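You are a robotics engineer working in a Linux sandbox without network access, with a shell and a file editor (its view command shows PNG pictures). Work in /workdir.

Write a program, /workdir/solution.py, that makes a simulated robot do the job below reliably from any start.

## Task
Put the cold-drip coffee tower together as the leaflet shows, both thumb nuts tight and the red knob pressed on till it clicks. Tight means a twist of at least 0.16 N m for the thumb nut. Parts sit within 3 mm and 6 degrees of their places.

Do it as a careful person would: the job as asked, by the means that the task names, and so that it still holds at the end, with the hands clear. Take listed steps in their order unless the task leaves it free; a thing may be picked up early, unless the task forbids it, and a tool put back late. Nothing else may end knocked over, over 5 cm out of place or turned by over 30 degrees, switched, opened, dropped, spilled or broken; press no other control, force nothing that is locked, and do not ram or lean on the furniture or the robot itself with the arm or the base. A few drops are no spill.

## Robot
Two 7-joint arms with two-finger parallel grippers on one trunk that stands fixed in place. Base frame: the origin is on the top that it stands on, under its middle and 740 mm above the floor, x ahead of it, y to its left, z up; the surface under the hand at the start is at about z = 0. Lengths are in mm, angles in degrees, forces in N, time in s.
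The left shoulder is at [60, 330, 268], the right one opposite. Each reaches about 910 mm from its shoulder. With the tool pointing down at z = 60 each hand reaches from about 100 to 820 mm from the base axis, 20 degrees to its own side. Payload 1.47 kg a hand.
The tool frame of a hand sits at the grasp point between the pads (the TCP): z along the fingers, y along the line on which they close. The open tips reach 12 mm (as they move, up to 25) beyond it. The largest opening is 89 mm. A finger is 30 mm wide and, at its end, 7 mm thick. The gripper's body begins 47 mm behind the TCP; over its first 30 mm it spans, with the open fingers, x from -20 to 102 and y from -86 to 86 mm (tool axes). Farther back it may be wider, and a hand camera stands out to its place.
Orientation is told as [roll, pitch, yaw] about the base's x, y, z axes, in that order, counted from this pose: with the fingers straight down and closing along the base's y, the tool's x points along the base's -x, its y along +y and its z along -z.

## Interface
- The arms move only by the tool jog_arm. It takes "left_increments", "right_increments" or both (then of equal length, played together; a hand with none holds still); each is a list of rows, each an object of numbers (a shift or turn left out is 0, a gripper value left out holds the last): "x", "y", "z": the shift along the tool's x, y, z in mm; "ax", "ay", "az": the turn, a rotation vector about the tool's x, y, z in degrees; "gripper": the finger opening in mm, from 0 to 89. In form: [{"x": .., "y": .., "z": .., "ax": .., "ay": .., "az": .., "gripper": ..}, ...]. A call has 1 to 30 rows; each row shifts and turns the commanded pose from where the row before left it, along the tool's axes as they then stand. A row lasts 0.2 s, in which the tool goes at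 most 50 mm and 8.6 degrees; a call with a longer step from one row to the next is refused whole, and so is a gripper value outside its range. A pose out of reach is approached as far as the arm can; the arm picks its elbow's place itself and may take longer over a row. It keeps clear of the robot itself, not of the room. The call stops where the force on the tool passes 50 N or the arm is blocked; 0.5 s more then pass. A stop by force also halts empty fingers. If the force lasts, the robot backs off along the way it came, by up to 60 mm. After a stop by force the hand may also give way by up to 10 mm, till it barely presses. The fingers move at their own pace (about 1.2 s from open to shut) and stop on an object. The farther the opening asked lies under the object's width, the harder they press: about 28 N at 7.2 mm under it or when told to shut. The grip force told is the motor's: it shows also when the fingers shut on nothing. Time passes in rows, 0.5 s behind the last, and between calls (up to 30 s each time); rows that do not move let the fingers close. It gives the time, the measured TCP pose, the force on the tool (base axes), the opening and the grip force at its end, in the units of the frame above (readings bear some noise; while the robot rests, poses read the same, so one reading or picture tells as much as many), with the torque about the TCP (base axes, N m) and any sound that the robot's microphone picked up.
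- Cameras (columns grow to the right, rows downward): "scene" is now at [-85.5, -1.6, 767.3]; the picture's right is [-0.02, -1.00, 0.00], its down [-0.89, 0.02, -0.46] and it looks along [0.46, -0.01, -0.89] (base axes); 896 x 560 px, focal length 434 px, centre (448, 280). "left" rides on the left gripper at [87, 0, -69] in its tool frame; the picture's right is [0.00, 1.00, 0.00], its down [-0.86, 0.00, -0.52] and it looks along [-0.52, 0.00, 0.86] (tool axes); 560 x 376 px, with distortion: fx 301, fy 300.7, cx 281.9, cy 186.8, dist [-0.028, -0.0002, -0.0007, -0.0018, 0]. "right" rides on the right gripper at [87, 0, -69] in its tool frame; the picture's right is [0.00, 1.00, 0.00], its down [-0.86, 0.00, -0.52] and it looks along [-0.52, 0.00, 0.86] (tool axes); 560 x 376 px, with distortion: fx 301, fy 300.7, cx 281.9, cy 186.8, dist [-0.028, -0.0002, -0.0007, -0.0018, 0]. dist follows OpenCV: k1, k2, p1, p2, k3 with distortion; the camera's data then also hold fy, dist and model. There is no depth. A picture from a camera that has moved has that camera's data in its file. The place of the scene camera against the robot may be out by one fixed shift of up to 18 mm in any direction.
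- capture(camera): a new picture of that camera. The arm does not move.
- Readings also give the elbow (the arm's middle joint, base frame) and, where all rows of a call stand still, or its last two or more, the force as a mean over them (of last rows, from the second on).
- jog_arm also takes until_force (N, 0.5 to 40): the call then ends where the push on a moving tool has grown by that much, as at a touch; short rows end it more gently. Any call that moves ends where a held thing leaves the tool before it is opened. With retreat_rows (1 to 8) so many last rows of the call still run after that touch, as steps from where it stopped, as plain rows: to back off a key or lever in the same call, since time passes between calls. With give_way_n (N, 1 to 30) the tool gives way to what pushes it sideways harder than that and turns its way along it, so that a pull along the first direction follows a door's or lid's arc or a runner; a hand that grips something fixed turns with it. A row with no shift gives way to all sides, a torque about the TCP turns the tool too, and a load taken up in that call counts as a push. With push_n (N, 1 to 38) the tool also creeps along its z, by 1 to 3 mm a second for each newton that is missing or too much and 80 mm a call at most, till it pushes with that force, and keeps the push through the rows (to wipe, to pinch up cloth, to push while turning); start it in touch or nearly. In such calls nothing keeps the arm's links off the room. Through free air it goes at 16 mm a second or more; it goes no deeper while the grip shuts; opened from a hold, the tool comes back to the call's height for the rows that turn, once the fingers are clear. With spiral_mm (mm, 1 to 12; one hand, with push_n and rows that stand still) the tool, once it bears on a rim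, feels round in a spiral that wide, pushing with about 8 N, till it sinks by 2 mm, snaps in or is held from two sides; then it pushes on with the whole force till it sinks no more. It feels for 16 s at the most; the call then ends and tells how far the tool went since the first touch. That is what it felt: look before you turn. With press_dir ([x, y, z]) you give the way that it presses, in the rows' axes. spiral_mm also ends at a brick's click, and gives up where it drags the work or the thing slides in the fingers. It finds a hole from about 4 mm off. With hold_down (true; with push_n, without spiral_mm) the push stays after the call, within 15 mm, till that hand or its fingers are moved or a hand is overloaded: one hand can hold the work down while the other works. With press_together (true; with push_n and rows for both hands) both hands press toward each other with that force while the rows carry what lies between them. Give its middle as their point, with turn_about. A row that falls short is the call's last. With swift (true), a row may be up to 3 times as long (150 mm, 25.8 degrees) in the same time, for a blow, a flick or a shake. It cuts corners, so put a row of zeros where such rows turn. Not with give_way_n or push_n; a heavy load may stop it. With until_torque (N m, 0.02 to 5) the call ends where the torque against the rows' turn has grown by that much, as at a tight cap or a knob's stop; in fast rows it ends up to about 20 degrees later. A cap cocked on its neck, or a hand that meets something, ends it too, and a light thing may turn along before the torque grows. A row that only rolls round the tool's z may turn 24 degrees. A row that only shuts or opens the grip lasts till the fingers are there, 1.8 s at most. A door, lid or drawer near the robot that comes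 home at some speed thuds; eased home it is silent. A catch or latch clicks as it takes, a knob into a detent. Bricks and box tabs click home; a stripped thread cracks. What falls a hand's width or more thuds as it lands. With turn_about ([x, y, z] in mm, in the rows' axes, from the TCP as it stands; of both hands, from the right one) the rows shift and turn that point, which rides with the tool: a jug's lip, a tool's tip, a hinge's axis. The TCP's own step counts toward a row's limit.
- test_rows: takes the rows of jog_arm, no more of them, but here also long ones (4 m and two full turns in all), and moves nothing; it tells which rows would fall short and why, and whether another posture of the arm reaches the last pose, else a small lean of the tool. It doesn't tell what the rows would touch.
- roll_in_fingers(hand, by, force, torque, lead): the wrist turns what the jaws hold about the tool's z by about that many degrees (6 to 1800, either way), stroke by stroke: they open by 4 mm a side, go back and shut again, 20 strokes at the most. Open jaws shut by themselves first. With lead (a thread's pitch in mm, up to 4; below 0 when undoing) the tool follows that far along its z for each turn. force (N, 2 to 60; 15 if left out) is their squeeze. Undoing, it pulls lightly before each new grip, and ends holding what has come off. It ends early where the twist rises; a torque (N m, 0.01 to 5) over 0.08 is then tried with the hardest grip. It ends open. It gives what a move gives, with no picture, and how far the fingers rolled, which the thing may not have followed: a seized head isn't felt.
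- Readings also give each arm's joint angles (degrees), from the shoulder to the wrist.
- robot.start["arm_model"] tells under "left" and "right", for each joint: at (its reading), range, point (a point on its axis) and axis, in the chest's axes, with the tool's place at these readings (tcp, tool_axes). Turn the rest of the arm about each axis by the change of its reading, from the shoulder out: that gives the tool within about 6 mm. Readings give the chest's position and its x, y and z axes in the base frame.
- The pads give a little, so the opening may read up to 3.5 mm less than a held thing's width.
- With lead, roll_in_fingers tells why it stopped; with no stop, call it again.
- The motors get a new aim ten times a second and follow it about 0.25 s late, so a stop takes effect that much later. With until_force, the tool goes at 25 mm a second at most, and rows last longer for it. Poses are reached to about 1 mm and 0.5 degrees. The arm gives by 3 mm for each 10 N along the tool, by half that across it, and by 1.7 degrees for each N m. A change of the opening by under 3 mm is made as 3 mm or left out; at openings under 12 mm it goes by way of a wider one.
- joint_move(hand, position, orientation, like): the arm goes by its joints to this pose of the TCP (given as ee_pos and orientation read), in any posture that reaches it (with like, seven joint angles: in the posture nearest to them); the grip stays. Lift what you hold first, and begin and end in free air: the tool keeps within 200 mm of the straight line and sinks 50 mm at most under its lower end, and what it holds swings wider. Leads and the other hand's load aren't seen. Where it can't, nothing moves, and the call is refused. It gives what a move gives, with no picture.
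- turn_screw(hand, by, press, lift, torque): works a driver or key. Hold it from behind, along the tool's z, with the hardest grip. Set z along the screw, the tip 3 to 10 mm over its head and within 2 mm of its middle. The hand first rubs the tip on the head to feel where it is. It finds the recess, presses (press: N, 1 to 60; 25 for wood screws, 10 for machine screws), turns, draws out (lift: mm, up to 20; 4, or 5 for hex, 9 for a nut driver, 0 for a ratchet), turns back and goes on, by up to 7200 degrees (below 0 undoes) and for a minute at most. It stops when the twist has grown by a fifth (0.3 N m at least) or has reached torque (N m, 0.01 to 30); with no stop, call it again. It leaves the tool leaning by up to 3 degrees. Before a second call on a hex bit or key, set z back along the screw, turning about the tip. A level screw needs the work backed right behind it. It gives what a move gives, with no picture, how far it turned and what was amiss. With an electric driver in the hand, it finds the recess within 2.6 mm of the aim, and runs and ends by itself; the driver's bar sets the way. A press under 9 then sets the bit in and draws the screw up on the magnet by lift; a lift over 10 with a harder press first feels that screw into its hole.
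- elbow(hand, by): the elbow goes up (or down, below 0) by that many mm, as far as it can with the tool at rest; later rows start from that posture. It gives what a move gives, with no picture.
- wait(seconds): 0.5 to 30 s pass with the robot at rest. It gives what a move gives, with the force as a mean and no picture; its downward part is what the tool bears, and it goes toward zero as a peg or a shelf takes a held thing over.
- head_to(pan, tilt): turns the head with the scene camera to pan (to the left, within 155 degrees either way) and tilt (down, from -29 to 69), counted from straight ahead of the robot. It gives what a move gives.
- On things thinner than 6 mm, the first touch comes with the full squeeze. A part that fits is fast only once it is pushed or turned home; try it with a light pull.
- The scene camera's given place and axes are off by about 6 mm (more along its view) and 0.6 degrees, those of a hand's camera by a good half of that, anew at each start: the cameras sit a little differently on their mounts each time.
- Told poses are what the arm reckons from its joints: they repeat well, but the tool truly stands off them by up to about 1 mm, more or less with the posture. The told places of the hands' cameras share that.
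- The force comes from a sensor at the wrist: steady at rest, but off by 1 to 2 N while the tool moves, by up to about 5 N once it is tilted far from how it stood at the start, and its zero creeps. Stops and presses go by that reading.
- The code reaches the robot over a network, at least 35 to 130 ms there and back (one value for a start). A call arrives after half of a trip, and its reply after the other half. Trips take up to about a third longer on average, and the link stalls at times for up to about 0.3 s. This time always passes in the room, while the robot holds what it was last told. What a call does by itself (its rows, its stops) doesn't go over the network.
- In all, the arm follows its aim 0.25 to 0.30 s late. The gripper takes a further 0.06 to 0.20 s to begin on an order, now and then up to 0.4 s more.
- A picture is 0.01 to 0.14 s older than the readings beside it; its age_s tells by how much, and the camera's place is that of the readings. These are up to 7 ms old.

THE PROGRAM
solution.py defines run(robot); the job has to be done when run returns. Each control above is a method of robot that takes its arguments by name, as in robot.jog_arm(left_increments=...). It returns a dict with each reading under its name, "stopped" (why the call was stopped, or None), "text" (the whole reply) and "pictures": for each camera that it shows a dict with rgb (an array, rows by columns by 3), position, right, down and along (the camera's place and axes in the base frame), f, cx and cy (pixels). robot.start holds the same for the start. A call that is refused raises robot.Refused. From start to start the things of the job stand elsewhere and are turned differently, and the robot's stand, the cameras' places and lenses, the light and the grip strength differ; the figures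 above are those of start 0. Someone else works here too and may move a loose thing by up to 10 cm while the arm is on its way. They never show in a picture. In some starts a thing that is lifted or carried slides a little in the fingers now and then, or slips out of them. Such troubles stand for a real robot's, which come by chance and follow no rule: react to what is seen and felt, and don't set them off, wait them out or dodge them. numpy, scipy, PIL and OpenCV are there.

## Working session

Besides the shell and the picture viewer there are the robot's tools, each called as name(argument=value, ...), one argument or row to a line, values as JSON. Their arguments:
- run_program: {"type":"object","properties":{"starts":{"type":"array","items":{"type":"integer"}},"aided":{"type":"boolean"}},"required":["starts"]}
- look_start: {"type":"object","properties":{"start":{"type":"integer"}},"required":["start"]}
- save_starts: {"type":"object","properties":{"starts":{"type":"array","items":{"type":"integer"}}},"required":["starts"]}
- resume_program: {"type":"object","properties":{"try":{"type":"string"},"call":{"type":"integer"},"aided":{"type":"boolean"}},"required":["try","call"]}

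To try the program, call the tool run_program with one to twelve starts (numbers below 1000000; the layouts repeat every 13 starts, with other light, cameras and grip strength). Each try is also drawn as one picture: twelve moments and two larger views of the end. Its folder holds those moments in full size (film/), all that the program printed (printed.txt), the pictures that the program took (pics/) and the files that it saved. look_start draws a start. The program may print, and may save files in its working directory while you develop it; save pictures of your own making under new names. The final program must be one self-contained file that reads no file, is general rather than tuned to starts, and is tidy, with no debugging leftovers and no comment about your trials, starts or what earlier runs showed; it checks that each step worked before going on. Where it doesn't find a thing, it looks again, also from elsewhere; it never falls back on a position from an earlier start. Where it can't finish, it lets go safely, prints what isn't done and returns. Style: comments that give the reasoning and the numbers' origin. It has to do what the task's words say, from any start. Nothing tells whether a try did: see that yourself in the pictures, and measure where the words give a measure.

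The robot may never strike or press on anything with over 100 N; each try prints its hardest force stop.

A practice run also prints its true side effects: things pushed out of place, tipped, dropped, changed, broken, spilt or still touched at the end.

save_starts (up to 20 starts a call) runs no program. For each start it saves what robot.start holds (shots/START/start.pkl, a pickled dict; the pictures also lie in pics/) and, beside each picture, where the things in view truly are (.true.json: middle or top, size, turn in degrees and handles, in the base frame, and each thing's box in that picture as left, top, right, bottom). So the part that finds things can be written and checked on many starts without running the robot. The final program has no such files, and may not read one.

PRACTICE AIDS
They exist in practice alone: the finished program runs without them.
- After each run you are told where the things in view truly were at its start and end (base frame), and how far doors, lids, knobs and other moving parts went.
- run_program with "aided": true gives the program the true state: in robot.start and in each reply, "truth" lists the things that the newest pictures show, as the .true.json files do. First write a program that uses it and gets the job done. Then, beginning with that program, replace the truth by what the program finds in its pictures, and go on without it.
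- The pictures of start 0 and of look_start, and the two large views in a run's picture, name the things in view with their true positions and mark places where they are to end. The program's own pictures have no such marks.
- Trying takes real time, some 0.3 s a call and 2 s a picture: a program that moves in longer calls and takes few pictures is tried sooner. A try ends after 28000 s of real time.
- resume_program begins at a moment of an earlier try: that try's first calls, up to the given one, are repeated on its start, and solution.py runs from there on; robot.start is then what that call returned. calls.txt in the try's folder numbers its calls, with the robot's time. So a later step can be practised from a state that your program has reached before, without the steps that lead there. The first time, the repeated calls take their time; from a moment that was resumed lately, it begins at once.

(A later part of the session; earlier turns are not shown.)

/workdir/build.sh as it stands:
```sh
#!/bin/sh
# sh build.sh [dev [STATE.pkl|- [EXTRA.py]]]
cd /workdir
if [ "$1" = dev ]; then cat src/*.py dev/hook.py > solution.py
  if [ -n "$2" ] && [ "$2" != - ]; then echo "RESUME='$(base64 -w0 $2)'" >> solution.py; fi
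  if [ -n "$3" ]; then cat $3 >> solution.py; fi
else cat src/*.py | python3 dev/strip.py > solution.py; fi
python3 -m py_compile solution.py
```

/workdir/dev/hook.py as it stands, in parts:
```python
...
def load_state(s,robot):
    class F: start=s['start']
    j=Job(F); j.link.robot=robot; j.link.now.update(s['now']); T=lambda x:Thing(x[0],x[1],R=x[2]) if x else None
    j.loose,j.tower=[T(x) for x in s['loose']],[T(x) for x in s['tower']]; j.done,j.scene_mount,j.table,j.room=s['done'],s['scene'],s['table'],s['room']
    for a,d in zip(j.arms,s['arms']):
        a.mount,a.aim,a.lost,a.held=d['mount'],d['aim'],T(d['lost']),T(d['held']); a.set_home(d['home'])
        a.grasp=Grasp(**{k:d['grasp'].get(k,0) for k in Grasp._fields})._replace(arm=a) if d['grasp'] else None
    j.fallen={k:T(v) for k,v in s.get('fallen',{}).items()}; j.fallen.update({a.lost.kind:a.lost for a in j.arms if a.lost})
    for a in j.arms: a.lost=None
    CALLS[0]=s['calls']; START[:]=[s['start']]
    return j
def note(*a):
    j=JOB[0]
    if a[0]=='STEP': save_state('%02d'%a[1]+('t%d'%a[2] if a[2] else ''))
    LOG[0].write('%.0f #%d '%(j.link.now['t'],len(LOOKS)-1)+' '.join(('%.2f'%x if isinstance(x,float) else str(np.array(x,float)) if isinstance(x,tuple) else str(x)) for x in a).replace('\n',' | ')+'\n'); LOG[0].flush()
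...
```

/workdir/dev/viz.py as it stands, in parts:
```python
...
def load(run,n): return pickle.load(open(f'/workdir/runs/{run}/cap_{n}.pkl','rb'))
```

run_program(
  starts=[296,297,298,299,300,301,302,303,304,305,306,307],
  aided=false,
)

```text
start 296: the program ran to its end; ended at 1402 s after 725 calls; force stops 0; side effects: none; picture: runs/031_start296/film.png
truly, at the start (base frame, mm): tower base middle [321.0, 93.0, 109.0], turned -86.0 degrees; glass carafe middle [323.0, 482.0, 31.0], turned -22.0 degrees; drip funnel middle [155.0, 105.0, 9.0], turned -149.0 degrees; walnut shelf middle [218.0, 290.0, 5.0], turned 120.0 degrees; grounds cylinder middle [451.0, 147.0, 29.0], turned 108.0 degrees; stemmed filter middle [48.0, 242.0, 36.0], turned 155.0 degrees; spreader dish middle [425.0, 309.0, 8.0], turned 102.0 degrees; beech shelf middle [249.0, -128.0, 5.0], turned -98.0 degrees; water tank middle [259.0, -85.0, 49.0], turned -33.0 degrees; drip valve middle [412.0, -134.0, 60.0], turned -102.0 degrees; tank lid middle [112.0, -92.0, 8.0], turned -116.0 degrees; thumb nut middle [454.0, 75.0, 9.0], turned 53.0 degrees; thumb nut middle [412.0, -218.0, 9.0], turned -68.0 degrees; valve knob middle [207.0, 43.0, 8.0], turned -62.0 degrees; draining holder middle [421.0, -95.0, 16.0], turned -102.0 degrees; leaflet middle [658.0, 76.0, 133.0], turned -87.0 degrees
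truly, at the end (base frame, mm): tower base middle [314.0, 87.0, 109.0], turned -91.0 degrees; glass carafe middle [314.0, 86.0, 47.0], turned -177.0 degrees; drip funnel middle [314.0, 86.0, 80.0], turned -155.0 degrees; walnut shelf middle [314.0, 87.0, 123.0], turned 89.0 degrees; grounds cylinder middle [314.0, 87.0, 127.0], turned 84.0 degrees; spreader dish middle [313.0, 87.0, 158.0], turned 55.0 degrees; beech shelf middle [314.0, 87.0, 201.0], turned -92.0 degrees; water tank middle [314.0, 88.0, 225.0], turned -13.0 degrees; drip valve middle [314.0, 88.0, 232.0], turned -73.0 degrees; tank lid middle [314.0, 88.0, 265.0], turned -96.0 degrees; thumb nut middle [313.0, 29.0, 215.0], turned 11.0 degrees; thumb nut middle [316.0, 145.0, 215.0], turned -43.0 degrees; valve knob middle [314.0, 88.0, 284.0], turned -42.0 degrees
The tower is built, both nuts are tight and the knob has clicked.

start 297: the program ran to its end; ended at 1368 s after 716 calls; force stops 0; side effects: none; picture: runs/031_start297/film.png
truly, at the start (base frame, mm): tower base middle [338.0, 185.0, 109.0], turned -10.0 degrees; drip funnel middle [133.0, 83.0, 9.0], turned 35.0 degrees; walnut shelf middle [462.0, 403.0, 5.0], turned 174.0 degrees; grounds cylinder middle [195.0, 275.0, 29.0], turned -172.0 degrees; stemmed filter middle [373.0, 302.0, 36.0], turned 96.0 degrees; spreader dish middle [57.0, 173.0, 8.0], turned -71.0 degrees; beech shelf middle [225.0, -14.0, 5.0], turned -97.0 degrees; water tank middle [125.0, -157.0, 39.0], turned 83.0 degrees; drip valve middle [387.0, -66.0, 60.0], turned -99.0 degrees; tank lid middle [209.0, -148.0, 8.0], turned -4.0 degrees; thumb nut middle [313.0, 30.0, 9.0], turned -103.0 degrees; thumb nut middle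 [353.0, -158.0, 9.0], turned -19.0 degrees; valve knob middle [397.0, -121.0, 8.0], turned 153.0 degrees; leaflet middle [652.0, 15.0, 133.0], turned -100.0 degrees; draining holder middle [393.0, -26.0, 16.0], turned -99.0 degrees
truly, at the end (base frame, mm): tower base middle [337.0, 185.0, 109.0], turned -10.0 degrees; glass carafe middle [338.0, 184.0, 47.0], turned 11.0 degrees; drip funnel middle [338.0, 184.0, 80.0], turned 125.0 degrees; walnut shelf middle [338.0, 185.0, 123.0], turned 170.0 degrees; grounds cylinder middle [338.0, 185.0, 127.0], turned 8.0 degrees; spreader dish middle [338.0, 184.0, 158.0], turned -141.0 degrees; beech shelf middle [337.0, 185.0, 201.0], turned 170.0 degrees; water tank middle [337.0, 185.0, 225.0], turned 133.0 degrees; drip valve middle [337.0, 185.0, 232.0], turned -79.0 degrees; tank lid middle [337.0, 185.0, 265.0], turned 47.0 degrees; thumb nut middle [394.0, 175.0, 215.0], turned -113.0 degrees; thumb nut middle [280.0, 195.0, 215.0], turned 3.0 degrees; valve knob middle [337.0, 185.0, 284.0], turned 133.0 degrees
The tower is built, both nuts are tight and the knob has clicked.

start 298: the program ran to its end; ended at 1396 s after 720 calls; force stops 0; side effects: none; picture: runs/031_start298/film.png
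truly, at the start (base frame, mm): tower base middle [310.0, 3.0, 109.0], turned 152.0 degrees; glass carafe middle [143.0, 216.0, 31.0], turned 101.0 degrees; drip funnel middle [239.0, -221.0, 9.0], turned 37.0 degrees; walnut shelf middle [467.0, 147.0, 5.0], turned 91.0 degrees; grounds cylinder middle [353.0, 301.0, 29.0], turned -95.0 degrees; stemmed filter middle [240.0, 201.0, 36.0], turned 149.0 degrees; spreader dish middle [330.0, 206.0, 8.0], turned -160.0 degrees; beech shelf middle [319.0, -185.0, 5.0], turned -90.0 degrees; water tank middle [157.0, 37.0, 39.0], turned 80.0 degrees; drip valve middle [450.0, -252.0, 60.0], turned -71.0 degrees; tank lid middle [131.0, -67.0, 8.0], turned 48.0 degrees; thumb nut middle [458.0, -16.0, 9.0], turned 82.0 degrees; thumb nut middle [481.0, 33.0, 9.0], turned -140.0 degrees; valve knob middle [191.0, -300.0, 8.0], turned -88.0 degrees; draining holder middle [437.0, -214.0, 16.0], turned -71.0 degrees; leaflet middle [630.0, 30.0, 133.0], turned -95.0 degrees
truly, at the end (base frame, mm): tower base middle [311.0, 4.0, 109.0], turned 152.0 degrees; glass carafe middle [311.0, 5.0, 47.0], turned -23.0 degrees; drip funnel middle [311.0, 5.0, 80.0], turned -49.0 degrees; walnut shelf middle [311.0, 4.0, 123.0], turned 152.0 degrees; grounds cylinder middle [311.0, 3.0, 127.0], turned -135.0 degrees; stemmed filter middle [312.0, 3.0, 138.0], turned 139.0 degrees; spreader dish middle [311.0, 3.0, 158.0], turned 170.0 degrees; beech shelf middle [311.0, 5.0, 201.0], turned -28.0 degrees; water tank middle [310.0, 4.0, 225.0], turned 82.0 degrees; drip valve middle [310.0, 4.0, 232.0], turned -30.0 degrees; tank lid middle [310.0, 5.0, 265.0], turned 78.0 degrees; thumb nut middle [362.0, -23.0, 215.0], turned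 47.0 degrees; thumb nut middle [259.0, 31.0, 215.0], turned 118.0 degrees; valve knob middle [310.0, 4.0, 284.0], turned -21.0 degrees
At the beech: the beech slipped out of the fingers.
The tower is built, both nuts are tight and the knob has clicked.

start 299: the program ran to its end; ended at 1308 s after 699 calls; force stops 0; side effects: none; picture: runs/031_start299/film.png
truly, at the start (base frame, mm): tower base middle [350.0, 20.0, 109.0], turned -1.0 degrees; glass carafe middle [299.0, 352.0, 31.0], turned 104.0 degrees; drip funnel middle [331.0, -119.0, 9.0], turned -163.0 degrees; walnut shelf middle [419.0, 277.0, 5.0], turned -105.0 degrees; grounds cylinder middle [365.0, 130.0, 29.0], turned -6.0 degrees; stemmed filter middle [88.0, 128.0, 36.0], turned -76.0 degrees; spreader dish middle [197.0, -19.0, 8.0], turned -46.0 degrees; beech shelf middle [294.0, -271.0, 5.0], turned -128.0 degrees; water tank middle [200.0, -283.0, 39.0], turned -125.0 degrees; drip valve middle [416.0, -207.0, 60.0], turned -115.0 degrees; tank lid middle [171.0, -132.0, 8.0], turned 64.0 degrees; thumb nut middle [152.0, 199.0, 9.0], turned 23.0 degrees; thumb nut middle [527.0, -265.0, 9.0], turned -122.0 degrees; valve knob middle [275.0, 144.0, 8.0], turned -122.0 degrees; draining holder middle [433.0, -171.0, 16.0], turned -115.0 degrees; leaflet middle [655.0, 76.0, 133.0], turned -100.0 degrees
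truly, at the end (base frame, mm): tower base middle [348.0, 20.0, 109.0], turned -1.0 degrees; glass carafe middle [349.0, 20.0, 47.0], turned 129.0 degrees; drip funnel middle [350.0, 20.0, 80.0], turned -179.0 degrees; walnut shelf middle [349.0, 19.0, 123.0], turned 180.0 degrees; grounds cylinder middle [349.0, 20.0, 127.0], turned -17.0 degrees; stemmed filter middle [348.0, 19.0, 138.0], turned -34.0 degrees; spreader dish middle [349.0, 19.0, 158.0], turned -40.0 degrees; beech shelf middle [349.0, 20.0, 201.0], turned 179.0 degrees; water tank middle [349.0, 20.0, 225.0], turned -96.0 degrees; drip valve middle [349.0, 20.0, 232.0], turned -85.0 degrees; tank lid middle [349.0, 21.0, 265.0], turned 85.0 degrees; thumb nut middle [290.0, 20.0, 215.0], turned 4.0 degrees; thumb nut middle [406.0, 19.0, 215.0], turned -103.0 degrees; valve knob middle [349.0, 20.0, 284.0], turned -131.0 degrees
At the lid: the fingers didn't close on the lid.
The tower is built, both nuts are tight and the knob has clicked.

start 300: the program ran to its end; ended at 1414 s after 750 calls; force stops 0; side effects: none; picture: runs/031_start300/film.png
truly, at the start (base frame, mm): tower base middle [331.0, -3.0, 109.0], turned -89.0 degrees; glass carafe middle [375.0, 135.0, 31.0], turned -95.0 degrees; drip funnel middle [470.0, 74.0, 9.0], turned 78.0 degrees; walnut shelf middle [300.0, 274.0, 5.0], turned 107.0 degrees; grounds cylinder middle [462.0, 240.0, 29.0], turned -66.0 degrees; spreader dish middle [213.0, 51.0, 8.0], turned 176.0 degrees; beech shelf middle [312.0, -369.0, 5.0], turned -144.0 degrees; water tank middle [473.0, -104.0, 39.0], turned -95.0 degrees; drip valve middle [386.0, -242.0, 60.0], turned -88.0 degrees; tank lid middle [165.0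, -120.0, 8.0], turned 94.0 degrees; thumb nut middle [90.0, 225.0, 9.0], turned 78.0 degrees; thumb nut middle [218.0, 126.0, 9.0], turned 28.0 degrees; valve knob middle [58.0, -201.0, 8.0], turned 75.0 degrees; draining holder middle [385.0, -202.0, 16.0], turned -88.0 degrees; leaflet middle [659.0, 17.0, 133.0], turned -79.0 degrees
truly, at the end (base frame, mm): tower base middle [330.0, -1.0, 109.0], turned -90.0 degrees; glass carafe middle [330.0, -1.0, 47.0], turned -96.0 degrees; drip funnel middle [331.0, 0.0, 80.0], turned 97.0 degrees; walnut shelf middle [330.0, -1.0, 123.0], turned -90.0 degrees; grounds cylinder middle [331.0, -1.0, 127.0], turned -107.0 degrees; stemmed filter middle [331.0, -1.0, 138.0], turned 118.0 degrees; spreader dish middle [332.0, -1.0, 158.0], turned 154.0 degrees; beech shelf middle [330.0, -2.0, 201.0], turned -90.0 degrees; water tank middle [330.0, -2.0, 225.0], turned -75.0 degrees; drip valve middle [330.0, -1.0, 232.0], turned -48.0 degrees; tank lid middle [330.0, -1.0, 265.0], turned 84.0 degrees; thumb nut middle [330.0, 57.0, 215.0], turned 47.0 degrees; thumb nut middle [330.0, -59.0, 215.0], turned -15.0 degrees; valve knob middle [330.0, -1.0, 284.0], turned 95.0 degrees
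At the walnut: the fingers didn't close on the walnut.
The tower is built, both nuts are tight and the knob has clicked.

start 301: the program ran to its end; ended at 1270 s after 686 calls; force stops 0; side effects: none; picture: runs/031_start301/film.png
truly, at the start (base frame, mm): tower base middle [290.0, -49.0, 109.0], turned -78.0 degrees; glass carafe middle [382.0, 110.0, 31.0], turned 47.0 degrees; drip funnel middle [350.0, 250.0, 9.0], turned -114.0 degrees; walnut shelf middle [517.0, 233.0, 5.0], turned 141.0 degrees; grounds cylinder middle [155.0, 163.0, 29.0], turned 25.0 degrees; stemmed filter middle [235.0, 158.0, 36.0], turned -159.0 degrees; spreader dish middle [77.0, -85.0, 8.0], turned 74.0 degrees; beech shelf middle [288.0, -239.0, 5.0], turned -101.0 degrees; water tank middle [239.0, -224.0, 39.0], turned 38.0 degrees; drip valve middle [382.0, -288.0, 60.0], turned -89.0 degrees; tank lid middle [126.0, -209.0, 8.0], turned 131.0 degrees; thumb nut middle [436.0, -104.0, 9.0], turned -25.0 degrees; valve knob middle [428.0, -153.0, 8.0], turned -4.0 degrees; leaflet middle [619.0, -144.0, 133.0], turned -85.0 degrees; draining holder middle [381.0, -248.0, 16.0], turned -89.0 degrees
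truly, at the end (base frame, mm): tower base middle [290.0, -49.0, 109.0], turned -79.0 degrees; glass carafe middle [290.0, -49.0, 47.0], turned 66.0 degrees; drip funnel middle [290.0, -48.0, 80.0], turned -105.0 degrees; walnut shelf middle [290.0, -49.0, 123.0], turned 101.0 degrees; grounds cylinder middle [291.0, -49.0, 127.0], turned 24.0 degrees; spreader dish middle [291.0, -48.0, 158.0], turned 53.0 degrees; beech shelf middle [290.0, -49.0, 201.0], turned -79.0 degrees; water tank middle [290.0, -49.0, 225.0], turned 28.0 degrees; drip valve middle [291.0, -49.0, 232.0], turned -49.0 degrees; tank lid middle [291.0, -49.0, 265.0], turned 131.0 degrees; thumb nut middle [301.0, -106.0, 215.0], turned -35.0 degrees; thumb nut middle [278.0, 8.0, 215.0], turned 6.0 degrees; valve knob middle [291.0, -49.0, 284.0], turned 19.0 degrees
The tower is built, both nuts are tight and the knob has clicked.

start 302: the program ran to its end; ended at 1174 s after 638 calls; force stops 0; side effects: none; picture: runs/031_start302/film.png
truly, at the start (base frame, mm): tower base middle [500.0, 71.0, 109.0], turned 55.0 degrees; glass carafe middle [317.0, 186.0, 31.0], turned -153.0 degrees; drip funnel middle [625.0, -135.0, 9.0], turned 82.0 degrees; walnut shelf middle [265.0, -24.0, 5.0], turned -3.0 degrees; grounds cylinder middle [151.0, 60.0, 29.0], turned -113.0 degrees; stemmed filter middle [278.0, -247.0, 36.0], turned 18.0 degrees; spreader dish middle [257.0, 96.0, 8.0], turned 149.0 degrees; beech shelf middle [492.0, -144.0, 5.0], turned -161.0 degrees; water tank middle [777.0, 20.0, 39.0], turned 75.0 degrees; drip valve middle [714.0, 137.0, 60.0], turned -5.0 degrees; tank lid middle [715.0, -79.0, 8.0], turned 116.0 degrees; thumb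 nut middle [631.0, 6.0, 9.0], turned -94.0 degrees; thumb nut middle [294.0, -113.0, 9.0], turned -120.0 degrees; valve knob middle [618.0, -78.0, 8.0], turned 83.0 degrees; leaflet middle [431.0, 357.0, 133.0], turned -3.0 degrees
truly, at the end (base frame, mm): tower base middle [500.0, 71.0, 109.0], turned 55.0 degrees; glass carafe middle [501.0, 71.0, 47.0], turned -104.0 degrees; drip funnel middle [501.0, 71.0, 80.0], turned 52.0 degrees; walnut shelf middle [500.0, 71.0, 123.0], turned 55.0 degrees; grounds cylinder middle [501.0, 72.0, 127.0], turned -152.0 degrees; spreader dish middle [501.0, 72.0, 158.0], turned 119.0 degrees; beech shelf middle [500.0, 70.0, 201.0], turned -125.0 degrees; water tank middle [500.0, 70.0, 225.0], turned 65.0 degrees; drip valve middle [500.0, 70.0, 232.0], turned -15.0 degrees; tank lid middle [500.0, 70.0, 265.0], turned 136.0 degrees; thumb nut middle [467.0, 23.0, 215.0], turned -117.0 degrees; thumb nut middle [533.0, 118.0, 215.0], turned -100.0 degrees; valve knob middle [500.0, 70.0, 284.0], turned 102.0 degrees
The tower is built, both nuts are tight and the knob has clicked.

start 303: the program ran to its end; ended at 1386 s after 761 calls; force stops 0; side effects: none; picture: runs/031_start303/film.png
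truly, at the start (base frame, mm): tower base middle [220.0, 86.0, 109.0], turned -6.0 degrees; glass carafe middle [299.0, 416.0, 31.0], turned -19.0 degrees; drip funnel middle [385.0, 87.0, 9.0], turned -88.0 degrees; walnut shelf middle [247.0, 260.0, 5.0], turned -86.0 degrees; grounds cylinder middle [248.0, -28.0, 29.0], turned -25.0 degrees; stemmed filter middle [406.0, 279.0, 36.0], turned -65.0 degrees; spreader dish middle [39.0, -117.0, 8.0], turned 175.0 degrees; beech shelf middle [194.0, -142.0, 5.0], turned -173.0 degrees; water tank middle [227.0, -116.0, 49.0], turned 71.0 degrees; drip valve middle [334.0, -170.0, 60.0], turned -90.0 degrees; tank lid middle [248.0, -238.0, 8.0], turned -175.0 degrees; thumb nut middle [402.0, -71.0, 9.0], turned 7.0 degrees; thumb nut middle [165.0, 252.0, 9.0], turned -124.0 degrees; valve knob middle [161.0, -23.0, 8.0], turned -106.0 degrees; leaflet middle [602.0, -50.0, 133.0], turned -82.0 degrees; draining holder middle [333.0, -130.0, 16.0], turned -90.0 degrees
truly, at the end (base frame, mm): tower base middle [220.0, 85.0, 109.0], turned -6.0 degrees; glass carafe middle [221.0, 85.0, 47.0], turned -79.0 degrees; drip funnel middle [221.0, 84.0, 80.0], turned -88.0 degrees; walnut shelf middle [220.0, 85.0, 123.0], turned 174.0 degrees; grounds cylinder middle [221.0, 86.0, 127.0], turned -17.0 degrees; stemmed filter middle [221.0, 86.0, 138.0], turned -116.0 degrees; spreader dish middle [221.0, 85.0, 158.0], turned 136.0 degrees; beech shelf middle [220.0, 85.0, 201.0], turned 174.0 degrees; water tank middle [220.0, 86.0, 225.0], turned 81.0 degrees; drip valve middle [220.0, 86.0, 232.0], turned -50.0 degrees; tank lid middle [220.0, 86.0, 265.0], turned -136.0 degrees; thumb nut middle [278.0,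 80.0, 215.0], turned 12.0 degrees; thumb nut middle [162.0, 91.0, 215.0], turned 165.0 degrees; valve knob middle [220.0, 86.0, 284.0], turned -156.0 degrees
At the walnut: the fingers didn't close on the walnut.
The tower is built, both nuts are tight and the knob has clicked.

start 304: the program ran to its end; ended at 1292 s after 699 calls; force stops 0; side effects: none; picture: runs/031_start304/film.png
truly, at the start (base frame, mm): tower base middle [340.0, 189.0, 109.0], turned -88.0 degrees; drip funnel middle [225.0, 271.0, 9.0], turned 179.0 degrees; walnut shelf middle [464.0, 215.0, 5.0], turned 104.0 degrees; grounds cylinder middle [489.0, 489.0, 29.0], turned -30.0 degrees; stemmed filter middle [370.0, 462.0, 36.0], turned -168.0 degrees; spreader dish middle [288.0, 372.0, 8.0], turned -132.0 degrees; beech shelf middle [287.0, -55.0, 5.0], turned -78.0 degrees; water tank middle [364.0, 364.0, 39.0], turned -112.0 degrees; drip valve middle [388.0, -30.0, 60.0], turned -92.0 degrees; tank lid middle [134.0, -65.0, 8.0], turned -25.0 degrees; thumb nut middle [459.0, 97.0, 9.0], turned 6.0 degrees; thumb nut middle [147.0, 233.0, 9.0], turned -125.0 degrees; valve knob middle [57.0, 129.0, 8.0], turned -98.0 degrees; draining holder middle [389.0, 10.0, 16.0], turned -92.0 degrees; leaflet middle [659.0, 146.0, 133.0], turned -82.0 degrees
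truly, at the end (base frame, mm): tower base middle [340.0, 189.0, 109.0], turned -88.0 degrees; glass carafe middle [341.0, 190.0, 47.0], turned 79.0 degrees; drip funnel middle [341.0, 189.0, 80.0], turned 98.0 degrees; walnut shelf middle [341.0, 189.0, 123.0], turned 91.0 degrees; grounds cylinder middle [341.0, 188.0, 127.0], turned -91.0 degrees; stemmed filter middle [342.0, 188.0, 138.0], turned 142.0 degrees; spreader dish middle [342.0, 188.0, 158.0], turned 177.0 degrees; beech shelf middle [341.0, 189.0, 201.0], turned -88.0 degrees; water tank middle [341.0, 189.0, 225.0], turned -152.0 degrees; drip valve middle [341.0, 189.0, 232.0], turned -71.0 degrees; tank lid middle [341.0, 189.0, 265.0], turned 25.0 degrees; thumb nut middle [342.0, 131.0, 215.0], turned 0.0 degrees; thumb nut middle [339.0, 247.0, 215.0], turned -106.0 degrees; valve knob middle [341.0, 189.0, 284.0], turned -59.0 degrees
The tower is built, both nuts are tight and the knob has clicked.

start 305: the program ran to its end; ended at 1387 s after 610 calls; force stops 0; side effects: none; picture: runs/031_start305/film.png
truly, at the start (base frame, mm): tower base middle [324.0, -57.0, 109.0], turned -90.0 degrees; glass carafe middle [148.0, 113.0, 31.0], turned 1.0 degrees; drip funnel middle [179.0, -4.0, 9.0], turned 138.0 degrees; walnut shelf middle [463.0, 201.0, 5.0], turned -104.0 degrees; grounds cylinder middle [427.0, 65.0, 29.0], turned -97.0 degrees; stemmed filter middle [295.0, 274.0, 36.0], turned -32.0 degrees; spreader dish middle [478.0, -41.0, 8.0], turned 97.0 degrees; beech shelf middle [302.0, -237.0, 5.0], turned -88.0 degrees; water tank middle [461.0, -186.0, 39.0], turned 159.0 degrees; drip valve middle [380.0, -271.0, 60.0], turned -89.0 degrees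; tank lid middle [190.0, -352.0, 8.0], turned -164.0 degrees; thumb nut middle [347.0, -361.0, 9.0], turned -74.0 degrees; thumb nut middle [180.0, -227.0, 9.0], turned 125.0 degrees; valve knob middle [57.0, -76.0, 8.0], turned -73.0 degrees; draining holder middle [380.0, -231.0, 16.0], turned -89.0 degrees; leaflet middle [645.0, -101.0, 133.0], turned -83.0 degrees
truly, at the end (base frame, mm): tower base middle [324.0, -57.0, 109.0], turned -90.0 degrees; glass carafe middle [65.0, -178.0, 29.0], turned 104.0 degrees; drip funnel middle [203.0, -34.0, 9.0], turned 131.0 degrees; walnut shelf middle [463.0, 201.0, 5.0], turned -104.0 degrees; grounds cylinder middle [427.0, 65.0, 29.0], turned -97.0 degrees; stemmed filter middle [295.0, 274.0, 36.0], turned -32.0 degrees; spreader dish middle [478.0, -41.0, 8.0], turned 97.0 degrees; beech shelf middle [302.0, -237.0, 5.0], turned -88.0 degrees; water tank middle [461.0, -186.0, 39.0], turned 159.0 degrees; drip valve middle [380.0, -271.0, 60.0], turned -89.0 degrees; tank lid middle [190.0, -352.0, 8.0], turned -164.0 degrees; thumb nut middle [347.0, -361.0, 9.0], turned -74.0 degrees; thumb nut middle [180.0, -227.0, 9.0], turned 125.0 degrees; valve knob middle [57.0, -76.0, 8.0], turned -73.0 degrees
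At the carafe: the carafe slipped out of the fingers.
At the carafe: the funnel is no longer where it was.
At the carafe: the fingers didn't close on the carafe.
At the carafe: the fingers didn't close on the carafe.
At the carafe: the fingers didn't close on the carafe.
At the carafe: the fingers didn't close on the carafe.
Not done: carafe, funnel, walnut, cylinder, filter, dish, beech, nut, nut, tank, valve, lid, knob.

start 306: the program ran to its end; ended at 1195 s after 632 calls; force stops 0; side effects: none; picture: runs/031_start306/film.png
truly, at the start (base frame, mm): tower base middle [325.0, 50.0, 109.0], turned -90.0 degrees; glass carafe middle [412.0, 215.0, 31.0], turned -36.0 degrees; drip funnel middle [376.0, 380.0, 9.0], turned 98.0 degrees; walnut shelf middle [295.0, 249.0, 5.0], turned -90.0 degrees; grounds cylinder middle [216.0, 259.0, 29.0], turned 172.0 degrees; stemmed filter middle [453.0, 351.0, 36.0], turned 80.0 degrees; spreader dish middle [67.0, 80.0, 8.0], turned 32.0 degrees; beech shelf middle [210.0, -237.0, 5.0], turned -34.0 degrees; water tank middle [174.0, 100.0, 39.0], turned 136.0 degrees; drip valve middle [368.0, -178.0, 60.0], turned -95.0 degrees; tank lid middle [458.0, 20.0, 8.0], turned -92.0 degrees; thumb nut middle [197.0, 10.0, 9.0], turned 165.0 degrees; thumb nut middle [244.0, -75.0, 9.0], turned 31.0 degrees; valve knob middle [93.0, 14.0, 8.0], turned -114.0 degrees; draining holder middle [371.0, -138.0, 16.0], turned -95.0 degrees; leaflet middle [637.0, 37.0, 133.0], turned -97.0 degrees
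truly, at the end (base frame, mm): tower base middle [325.0, 50.0, 109.0], turned -90.0 degrees; glass carafe middle [326.0, 51.0, 47.0], turned -36.0 degrees; drip funnel middle [326.0, 51.0, 80.0], turned 28.0 degrees; walnut shelf middle [326.0, 50.0, 123.0], turned -90.0 degrees; grounds cylinder middle [326.0, 49.0, 127.0], turned 122.0 degrees; stemmed filter middle [327.0, 48.0, 138.0], turned 30.0 degrees; spreader dish middle [326.0, 48.0, 158.0], turned 41.0 degrees; beech shelf middle [325.0, 50.0, 201.0], turned 90.0 degrees; water tank middle [326.0, 51.0, 225.0], turned 116.0 degrees; drip valve middle [325.0, 52.0, 232.0], turned -65.0 degrees; tank lid middle [325.0, 52.0, 265.0], turned -71.0 degrees; thumb nut middle [325.0, 108.0, 215.0], turned 141.0 degrees; thumb nut middle [325.0, -8.0, 215.0], turned 36.0 degrees; valve knob middle [325.0, 52.0, 284.0], turned -93.0 degrees
The tower is built, both nuts are tight and the knob has clicked.

start 307: the program ran to its end; ended at 1346 s after 698 calls; force stops 0; side effects: none; picture: runs/031_start307/film.png
truly, at the start (base frame, mm): tower base middle [317.0, 15.0, 109.0], turned -91.0 degrees; glass carafe middle [452.0, 232.0, 31.0], turned 10.0 degrees; drip funnel middle [209.0, 115.0, 9.0], turned -105.0 degrees; walnut shelf middle [200.0, 277.0, 5.0], turned -89.0 degrees; grounds cylinder middle [462.0, 16.0, 29.0], turned -2.0 degrees; stemmed filter middle [352.0, 183.0, 36.0], turned -5.0 degrees; spreader dish middle [133.0, 15.0, 8.0], turned 138.0 degrees; beech shelf middle [287.0, -189.0, 5.0], turned 104.0 degrees; water tank middle [457.0, -287.0, 39.0], turned -118.0 degrees; drip valve middle [391.0, -209.0, 60.0], turned -91.0 degrees; tank lid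 middle [145.0, -73.0, 8.0], turned 5.0 degrees; thumb nut middle [140.0, 101.0, 9.0], turned -16.0 degrees; thumb nut middle [43.0, 161.0, 9.0], turned 80.0 degrees; valve knob middle [452.0, 114.0, 8.0], turned 11.0 degrees; draining holder middle [392.0, -169.0, 16.0], turned -91.0 degrees; leaflet middle [638.0, 45.0, 133.0], turned -95.0 degrees
truly, at the end (base frame, mm): tower base middle [319.0, 16.0, 109.0], turned -92.0 degrees; glass carafe middle [320.0, 15.0, 47.0], turned -40.0 degrees; drip funnel middle [320.0, 15.0, 80.0], turned -115.0 degrees; walnut shelf middle [319.0, 16.0, 123.0], turned -92.0 degrees; grounds cylinder middle [320.0, 15.0, 127.0], turned -13.0 degrees; stemmed filter middle [320.0, 14.0, 138.0], turned -25.0 degrees; spreader dish middle [320.0, 15.0, 158.0], turned 137.0 degrees; beech shelf middle [319.0, 16.0, 201.0], turned 88.0 degrees; water tank middle [320.0, 17.0, 225.0], turned -78.0 degrees; drip valve middle [320.0, 17.0, 232.0], turned -61.0 degrees; tank lid middle [320.0, 17.0, 265.0], turned 35.0 degrees; thumb nut middle [317.0, -42.0, 215.0], turned -42.0 degrees; thumb nut middle [320.0, 74.0, 215.0], turned 83.0 degrees; valve knob middle [320.0, 17.0, 284.0], turned -9.0 degrees
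At the cylinder: the fingers didn't close on the cylinder.
The tower is built, both nuts are tight and the knob has clicked.
```

View /workdir/runs/031_start305/film.png

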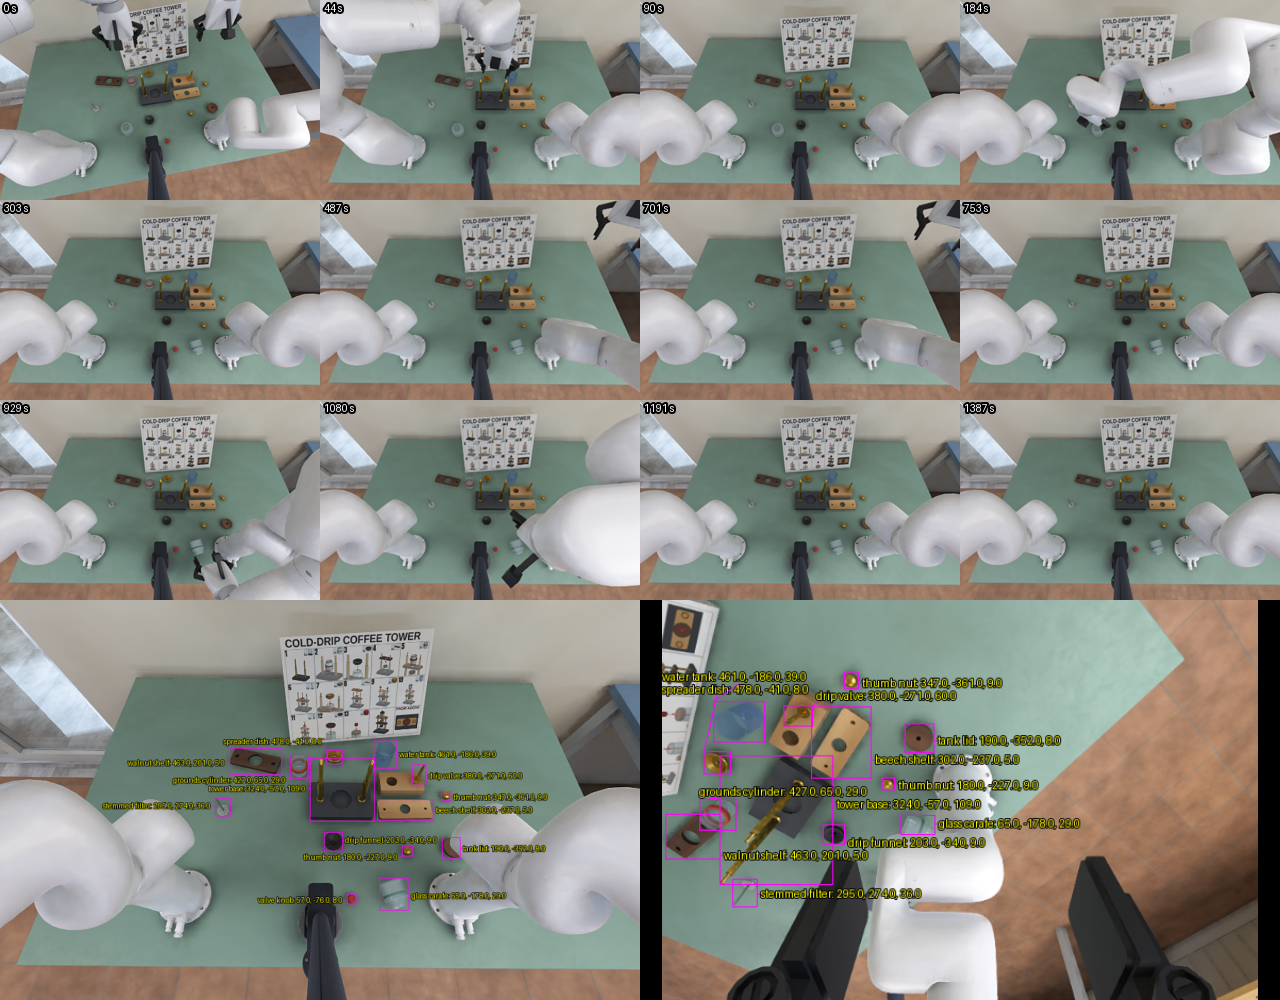

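```bash
cd /workdir; ls runs/031_start305 runs/031_start305/film; ls runs/031_start305/pics | wc -l; head -5 runs/031_start305/calls.txt; sed -n 60,140p runs/031_start305/calls.txt | cut -c1-150
```

```text
runs/031_start305:
calls.txt
film
film.png
pics
printed.txt
solution.py

runs/031_start305/film:
00_0s.png
01_44s.png
02_90s.png
03_184s.png
04_303s.png
05_487s.png
06_701s.png
07_753s.png
08_929s.png
09_1080s.png
10_1191s.png
11_1387s.png
222
1 1.2 s jog_arm
2 2.4 s jog_arm
3 5.9 s joint_move
4 8.1 s joint_move
5 10.2 s joint_move
60 90.3 s capture
61 97.0 s capture
62 98.3 s wait
63 98.4 s capture
64 99.5 s wait
65 99.6 s capture
66 101.5 s joint_move
67 103.2 s joint_move
68 104.7 s joint_move
69 105.8 s wait
70 106.0 s capture
71 108.7 s joint_move
72 109.8 s wait
73 109.9 s capture
74 112.1 s joint_move
75 114.4 s joint_move
76 116.2 s joint_move
77 117.8 s joint_move
78 119.4 s joint_move
79 120.4 s wait
80 120.5 s capture
81 123.2 s joint_move
82 124.3 s wait
83 124.4 s capture
84 126.6 s joint_move
85 128.2 s joint_move
86 160.3 s joint_move
87 162.0 s joint_move
88 163.7 s joint_move
89 171.0 s jog_arm
90 177.6 s jog_arm
91 183.8 s jog_arm
92 184.8 s jog_arm
93 186.0 s jog_arm
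94 187.1 s wait
95 187.2 s capture
96 187.3 s capture
97 191.7 s jog_arm
98 196.3 s jog_arm
99 197.7 s jog_arm
100 198.8 s wait
101 198.9 s capture
102 204.8 s jog_arm
103 210.1 s jog_arm
104 216.8 s jog_arm
105 223.4 s jog_arm
106 227.0 s jog_arm
107 228.6 s jog_arm
108 230.3 s joint_move
109 231.9 s joint_move
110 233.8 s jog_arm
111 234.8 s wait
112 234.9 s capture
113 237.1 s jog_arm
114 238.6 s joint_move
115 240.9 s joint_move
116 242.4 s joint_move
117 243.2 s jog_arm
118 245.8 s joint_move
119 247.3 s joint_move
120 248.8 s joint_move
121 250.4 s joint_move
122 251.5 s wait
123 251.5 s capture
124 256.1 s jog_arm
125 257.5 s joint_move
126 259.0 s joint_move
127 262.9 s jog_arm
128 264.0 s wait
129 264.1 s capture
130 267.4 s joint_move
131 268.5 s wait
132 268.6 s capture
133 271.4 s joint_move
134 273.1 s joint_move
135 303.2 s capture
136 304.4 s wait
137 304.5 s capture
138 305.6 s wait
139 305.7 s capture
140 307.4 s joint_move
```

```bash
cd /workdir && sh build.sh dev && echo ok
```

```text
ok
```

run_program(
  starts=[305,296],
  aided=true,
)

```text
start 305: the program ran to its end; ended at 1499 s after 828 calls; force stops 0; side effects: none; picture: runs/032_start305/film.png
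truly, at the start (base frame, mm): tower base middle [324.0, -57.0, 109.0], turned -90.0 degrees; glass carafe middle [148.0, 113.0, 31.0], turned 1.0 degrees; drip funnel middle [179.0, -4.0, 9.0], turned 138.0 degrees; walnut shelf middle [463.0, 201.0, 5.0], turned -104.0 degrees; grounds cylinder middle [427.0, 65.0, 29.0], turned -97.0 degrees; stemmed filter middle [295.0, 274.0, 36.0], turned -32.0 degrees; spreader dish middle [478.0, -41.0, 8.0], turned 97.0 degrees; beech shelf middle [302.0, -237.0, 5.0], turned -88.0 degrees; water tank middle [461.0, -186.0, 39.0], turned 159.0 degrees; drip valve middle [380.0, -271.0, 60.0], turned -89.0 degrees; tank lid middle [190.0, -352.0, 8.0], turned -164.0 degrees; thumb nut middle [347.0, -361.0, 9.0], turned -74.0 degrees; thumb nut middle [180.0, -227.0, 9.0], turned 125.0 degrees; valve knob middle [57.0, -76.0, 8.0], turned -73.0 degrees; draining holder middle [380.0, -231.0, 16.0], turned -89.0 degrees; leaflet middle [645.0, -101.0, 133.0], turned -83.0 degrees
truly, at the end (base frame, mm): tower base middle [324.0, -57.0, 109.0], turned -90.0 degrees; glass carafe middle [324.0, -57.0, 47.0], turned 12.0 degrees; drip funnel middle [323.0, -57.0, 80.0], turned 134.0 degrees; walnut shelf middle [324.0, -56.0, 123.0], turned -90.0 degrees; grounds cylinder middle [324.0, -56.0, 127.0], turned -117.0 degrees; stemmed filter middle [333.0, 306.0, 10.0], turned -89.0 degrees; spreader dish middle [478.0, -41.0, 8.0], turned 97.0 degrees; beech shelf middle [302.0, -237.0, 5.0], turned -88.0 degrees; water tank middle [461.0, -186.0, 39.0], turned 159.0 degrees; drip valve middle [380.0, -271.0, 60.0], turned -89.0 degrees; tank lid middle [190.0, -352.0, 8.0], turned -164.0 degrees; thumb nut middle [347.0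, -361.0, 9.0], turned -74.0 degrees; thumb nut middle [180.0, -227.0, 9.0], turned 125.0 degrees; valve knob middle [57.0, -76.0, 8.0], turned -73.0 degrees
At the filter: the filter slipped out of the fingers.
At the filter: the filter slipped out of the fingers.
At the filter: no hand can get at the filter.
At the filter: the filter is nowhere to be seen.
At the filter: the filter is nowhere to be seen.
At the filter: the filter is nowhere to be seen.
Not done: filter, dish, beech, nut, nut, tank, valve, lid, knob.

start 296: the program ran to its end; ended at 1410 s after 731 calls; force stops 0; side effects: none; picture: runs/032_start296/film.png
truly, at the start (base frame, mm): tower base middle [321.0, 93.0, 109.0], turned -86.0 degrees; glass carafe middle [323.0, 482.0, 31.0], turned -22.0 degrees; drip funnel middle [155.0, 105.0, 9.0], turned -149.0 degrees; walnut shelf middle [218.0, 290.0, 5.0], turned 120.0 degrees; grounds cylinder middle [451.0, 147.0, 29.0], turned 108.0 degrees; stemmed filter middle [48.0, 242.0, 36.0], turned 155.0 degrees; spreader dish middle [425.0, 309.0, 8.0], turned 102.0 degrees; beech shelf middle [249.0, -128.0, 5.0], turned -98.0 degrees; water tank middle [259.0, -85.0, 49.0], turned -33.0 degrees; drip valve middle [412.0, -134.0, 60.0], turned -102.0 degrees; tank lid middle [112.0, -92.0, 8.0], turned -116.0 degrees; thumb nut middle [454.0, 75.0, 9.0], turned 53.0 degrees; thumb nut middle [412.0, -218.0, 9.0], turned -68.0 degrees; valve knob middle [207.0, 43.0, 8.0], turned -62.0 degrees; draining holder middle [421.0, -95.0, 16.0], turned -102.0 degrees; leaflet middle [658.0, 76.0, 133.0], turned -87.0 degrees
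truly, at the end (base frame, mm): tower base middle [320.0, 92.0, 109.0], turned -87.0 degrees; glass carafe middle [320.0, 92.0, 47.0], turned -173.0 degrees; drip funnel middle [320.0, 91.0, 80.0], turned -150.0 degrees; walnut shelf middle [320.0, 93.0, 123.0], turned -87.0 degrees; grounds cylinder middle [320.0, 94.0, 127.0], turned 85.0 degrees; spreader dish middle [321.0, 94.0, 158.0], turned 93.0 degrees; beech shelf middle [321.0, 93.0, 201.0], turned -86.0 degrees; water tank middle [320.0, 94.0, 225.0], turned -13.0 degrees; drip valve middle [321.0, 94.0, 232.0], turned -72.0 degrees; tank lid middle [320.0, 94.0, 265.0], turned -96.0 degrees; thumb nut middle [324.0, 34.0, 215.0], turned 16.0 degrees; thumb nut middle [317.0, 150.0, 215.0], turned -43.0 degrees; valve knob middle [321.0, 94.0, 284.0], turned -72.0 degrees
The tower is built, both nuts are tight and the knob has clicked.
```

```bash
cd /workdir; grep -n "STEP 4" runs/032_start305/log.txt; awk '/STEP 4 0/{f=1} f' runs/032_start305/log.txt | grep -v "refined\|  pose" | cut -c1-170 | head -90; ls runs/032_start305/*.pkl | grep state
```

```text
92:433 #47 STEP 4 0
97:460 #50 STEP 4 1
134:556 #57 STEP 4 2
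200:650 #66 STEP 4 3
246:882 #93 STEP 4 4
326:1180 #130 STEP 4 5
433 #47 STEP 4 0
433 #47 plan filter left [  0.   0.   6. 350.  26.] 9.07 True
446 #49 hover 0.84 [294.64 274.21   0.03] -0.00
455 #50 held 0.90 [-0.11  0.   82.89] 0.03 6.10
460 #50 TROUBLE the filter slipped out of the fingers []
460 #50 STEP 4 1
500 #54 located filter [294.28 274.36  20.  ] 4 0.7257408 [231.75 255.     9.85] 102.70
500 #54 plan filter left [52.    0.    6.   37.05 26.  ] 8.14 False
537 #57 held 0.78 [15.63 -0.06 38.17] -48.58 6.10
540 #57 rest [340. 120.   0.] [-40.   0.   6. 330.  26.] 9.67 -48.58
556 #57 TROUBLE the filter slipped out of the fingers ['thud']
556 #57 STEP 4 2
608 #62 located filter [186.12 214.9   20.  ] 5 0.32602423 [111.31 310.13  53.56] 21.65
650 #66 located filter [111.31 310.13  53.56] 4 0.6762484 [  6.14 303.42  44.45] 52.52
650 #66 TROUBLE no hand can get at the filter []
650 #66 STEP 4 3
650 #67 base 0.73
698 #74 leaflet 0.75 [ 645. -100.    0.] -84.00
848 #92 located filter [821.1  379.48  25.91] 3 0.44048154 [856.16 284.73  35.98] 0.00
882 #93 TROUBLE the filter is nowhere to be seen []
882 #93 STEP 4 4
882 #94 base 0.72
912 #101 leaflet 0.75 [ 645. -100.    0.] -84.00
912 #101 found filter 0.32 [-20. 335.   0.] 0.00
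978 #109 found filter 0.29 [-22.5 332.5   0. ] 0.00
1126 #128 located filter [802.48 316.24  43.49] 4 0.42610195 [865.64 269.17  36.  ] 0.00
1180 #130 located filter [821.41 463.36  29.92] 2 0.46284354 [831.82 404.8   37.15] 0.09
1180 #130 TROUBLE the filter is nowhere to be seen []
1180 #130 STEP 4 5
1180 #131 base 0.71
1217 #138 leaflet 0.74 [ 645. -100.    0.] -84.00
1217 #138 found filter 0.32 [-20. 335.   0.] 0.00
1284 #146 found filter 0.29 [-22.5 332.5   0. ] 0.00
1435 #165 located filter [802.71 327.24  43.34] 4 0.41518885 [862.66 264.99  35.98] 0.00
1499 #168 located filter [824.19 429.04  26.28] 3 0.45729226 [830.19 412.24  36.43] 0.07
1499 #168 TROUBLE the filter is nowhere to be seen []
1499 #168 END cpu 296.37
runs/032_start305/state_00_call85.pkl
runs/032_start305/state_01_call119.pkl
runs/032_start305/state_02_call155.pkl
runs/032_start305/state_03_call188.pkl
runs/032_start305/state_04_call220.pkl
runs/032_start305/state_04t1_call234.pkl
runs/032_start305/state_04t2_call269.pkl
runs/032_start305/state_04t3_call328.pkl
runs/032_start305/state_04t4_call467.pkl
runs/032_start305/state_04t5_call646.pkl
```

```bash
cd /workdir && python3 - <<'E'
import pickle,cv2,numpy as np
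R='runs/032_start305/'
for i in (48,67,94):
    d=pickle.load(open(R+'look_%03d.pkl'%i,'rb')); print(i,d['camera'],[ (t.get('name'),t.get('middle')) for t in (d['truth'] or []) if 'filter' in t.get('name','')] if isinstance(d['truth'],list) else type(d['truth']))
for i in range(45,95):
    d=pickle.load(open(R+'look_%03d.pkl'%i,'rb'))
    if d['camera']=='scene': print('scene',i,d['state']['t'])
a=cv2.imread(R+'look_067.png'); cv2.imwrite('tmp/a.png',cv2.resize(a,None,fx=1.5,fy=1.5,interpolation=cv2.INTER_CUBIC))
E
```

```text
48 left [('stemmed filter', None)]
67 scene [('stemmed filter', None)]
94 scene [('stemmed filter', None)]
scene 49 445.6
scene 56 527.3
scene 67 650.1
scene 68 650.1
scene 75 713.7
scene 94 882.5
```

View /workdir/tmp/a.png

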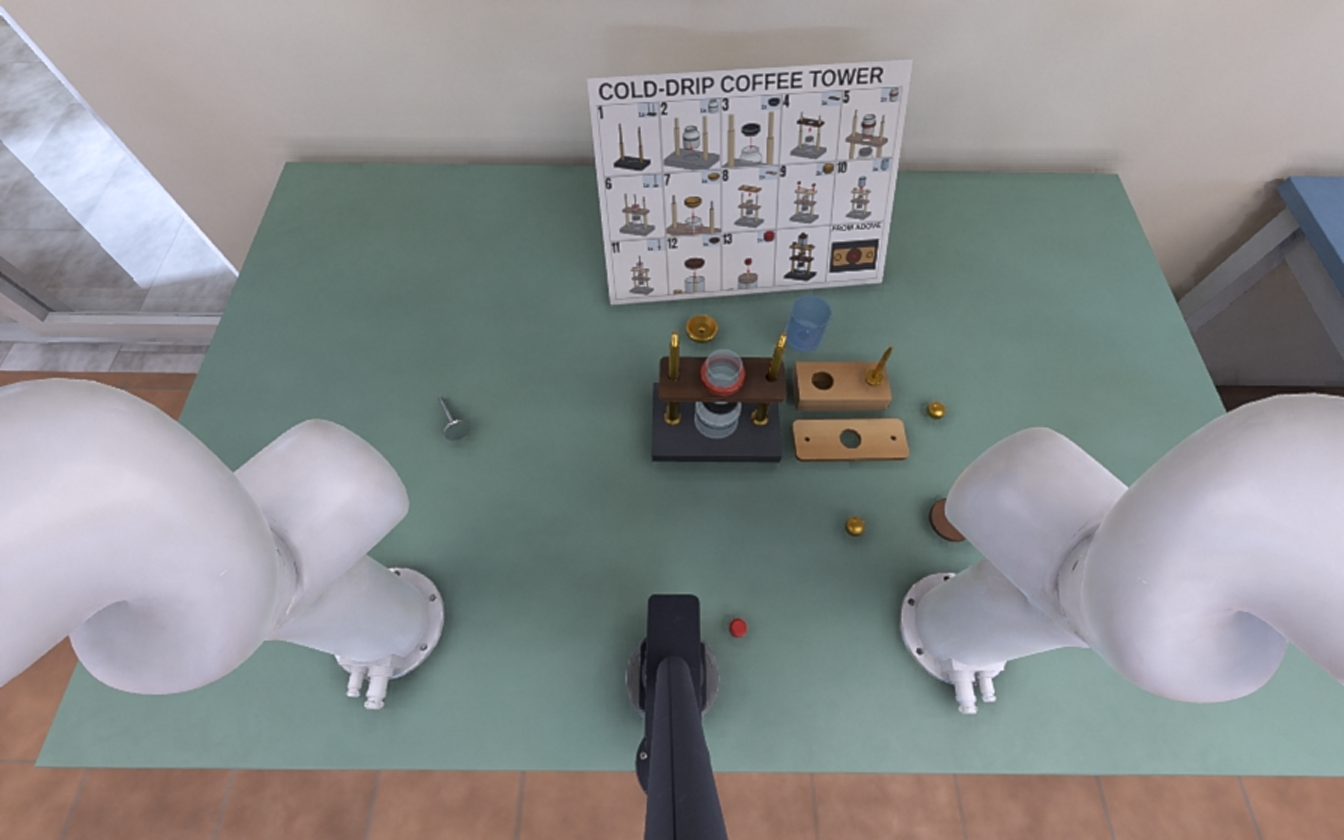

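```bash
cd /workdir && python3 - <<'E'
import pickle,numpy as np,re
h=open('dev/hook.py').read()
if 'FRESH' not in h:
    h=h.replace("    CALLS[0]=s['calls']; START[:]=[s['start']]\n","""    CALLS[0]=s['calls']; START[:]=[s['start']]
    if s.get('FRESH'):
        j.link.now.update({k:v for k,v in robot.start.items() if k not in('pictures','truth')})
        for a in j.arms: a.aim=a.pose
""")
    open('dev/hook.py','w').write(h)
s=pickle.load(open('runs/032_start305/state_00_call85.pkl','rb'))
s['loose']=[(k,np.array([203.,-34,0]) if k=='funnel' else p,R) for k,p,R in s['loose'] if k!='carafe']
s['fallen']={'carafe':('carafe',np.array([65.,-178,0]),np.eye(3))}; s['FRESH']=1; s['calls']=134
pickle.dump(s,open('tmp/state_carafe_call134.pkl','wb'))
E
sh build.sh dev tmp/state_carafe_call134.pkl; sed -n 134,140p runs/031_start305/calls.txt
```

```text
134 273.1 s joint_move
135 303.2 s capture
136 304.4 s wait
137 304.5 s capture
138 305.6 s wait
139 305.7 s capture
140 307.4 s joint_move
```

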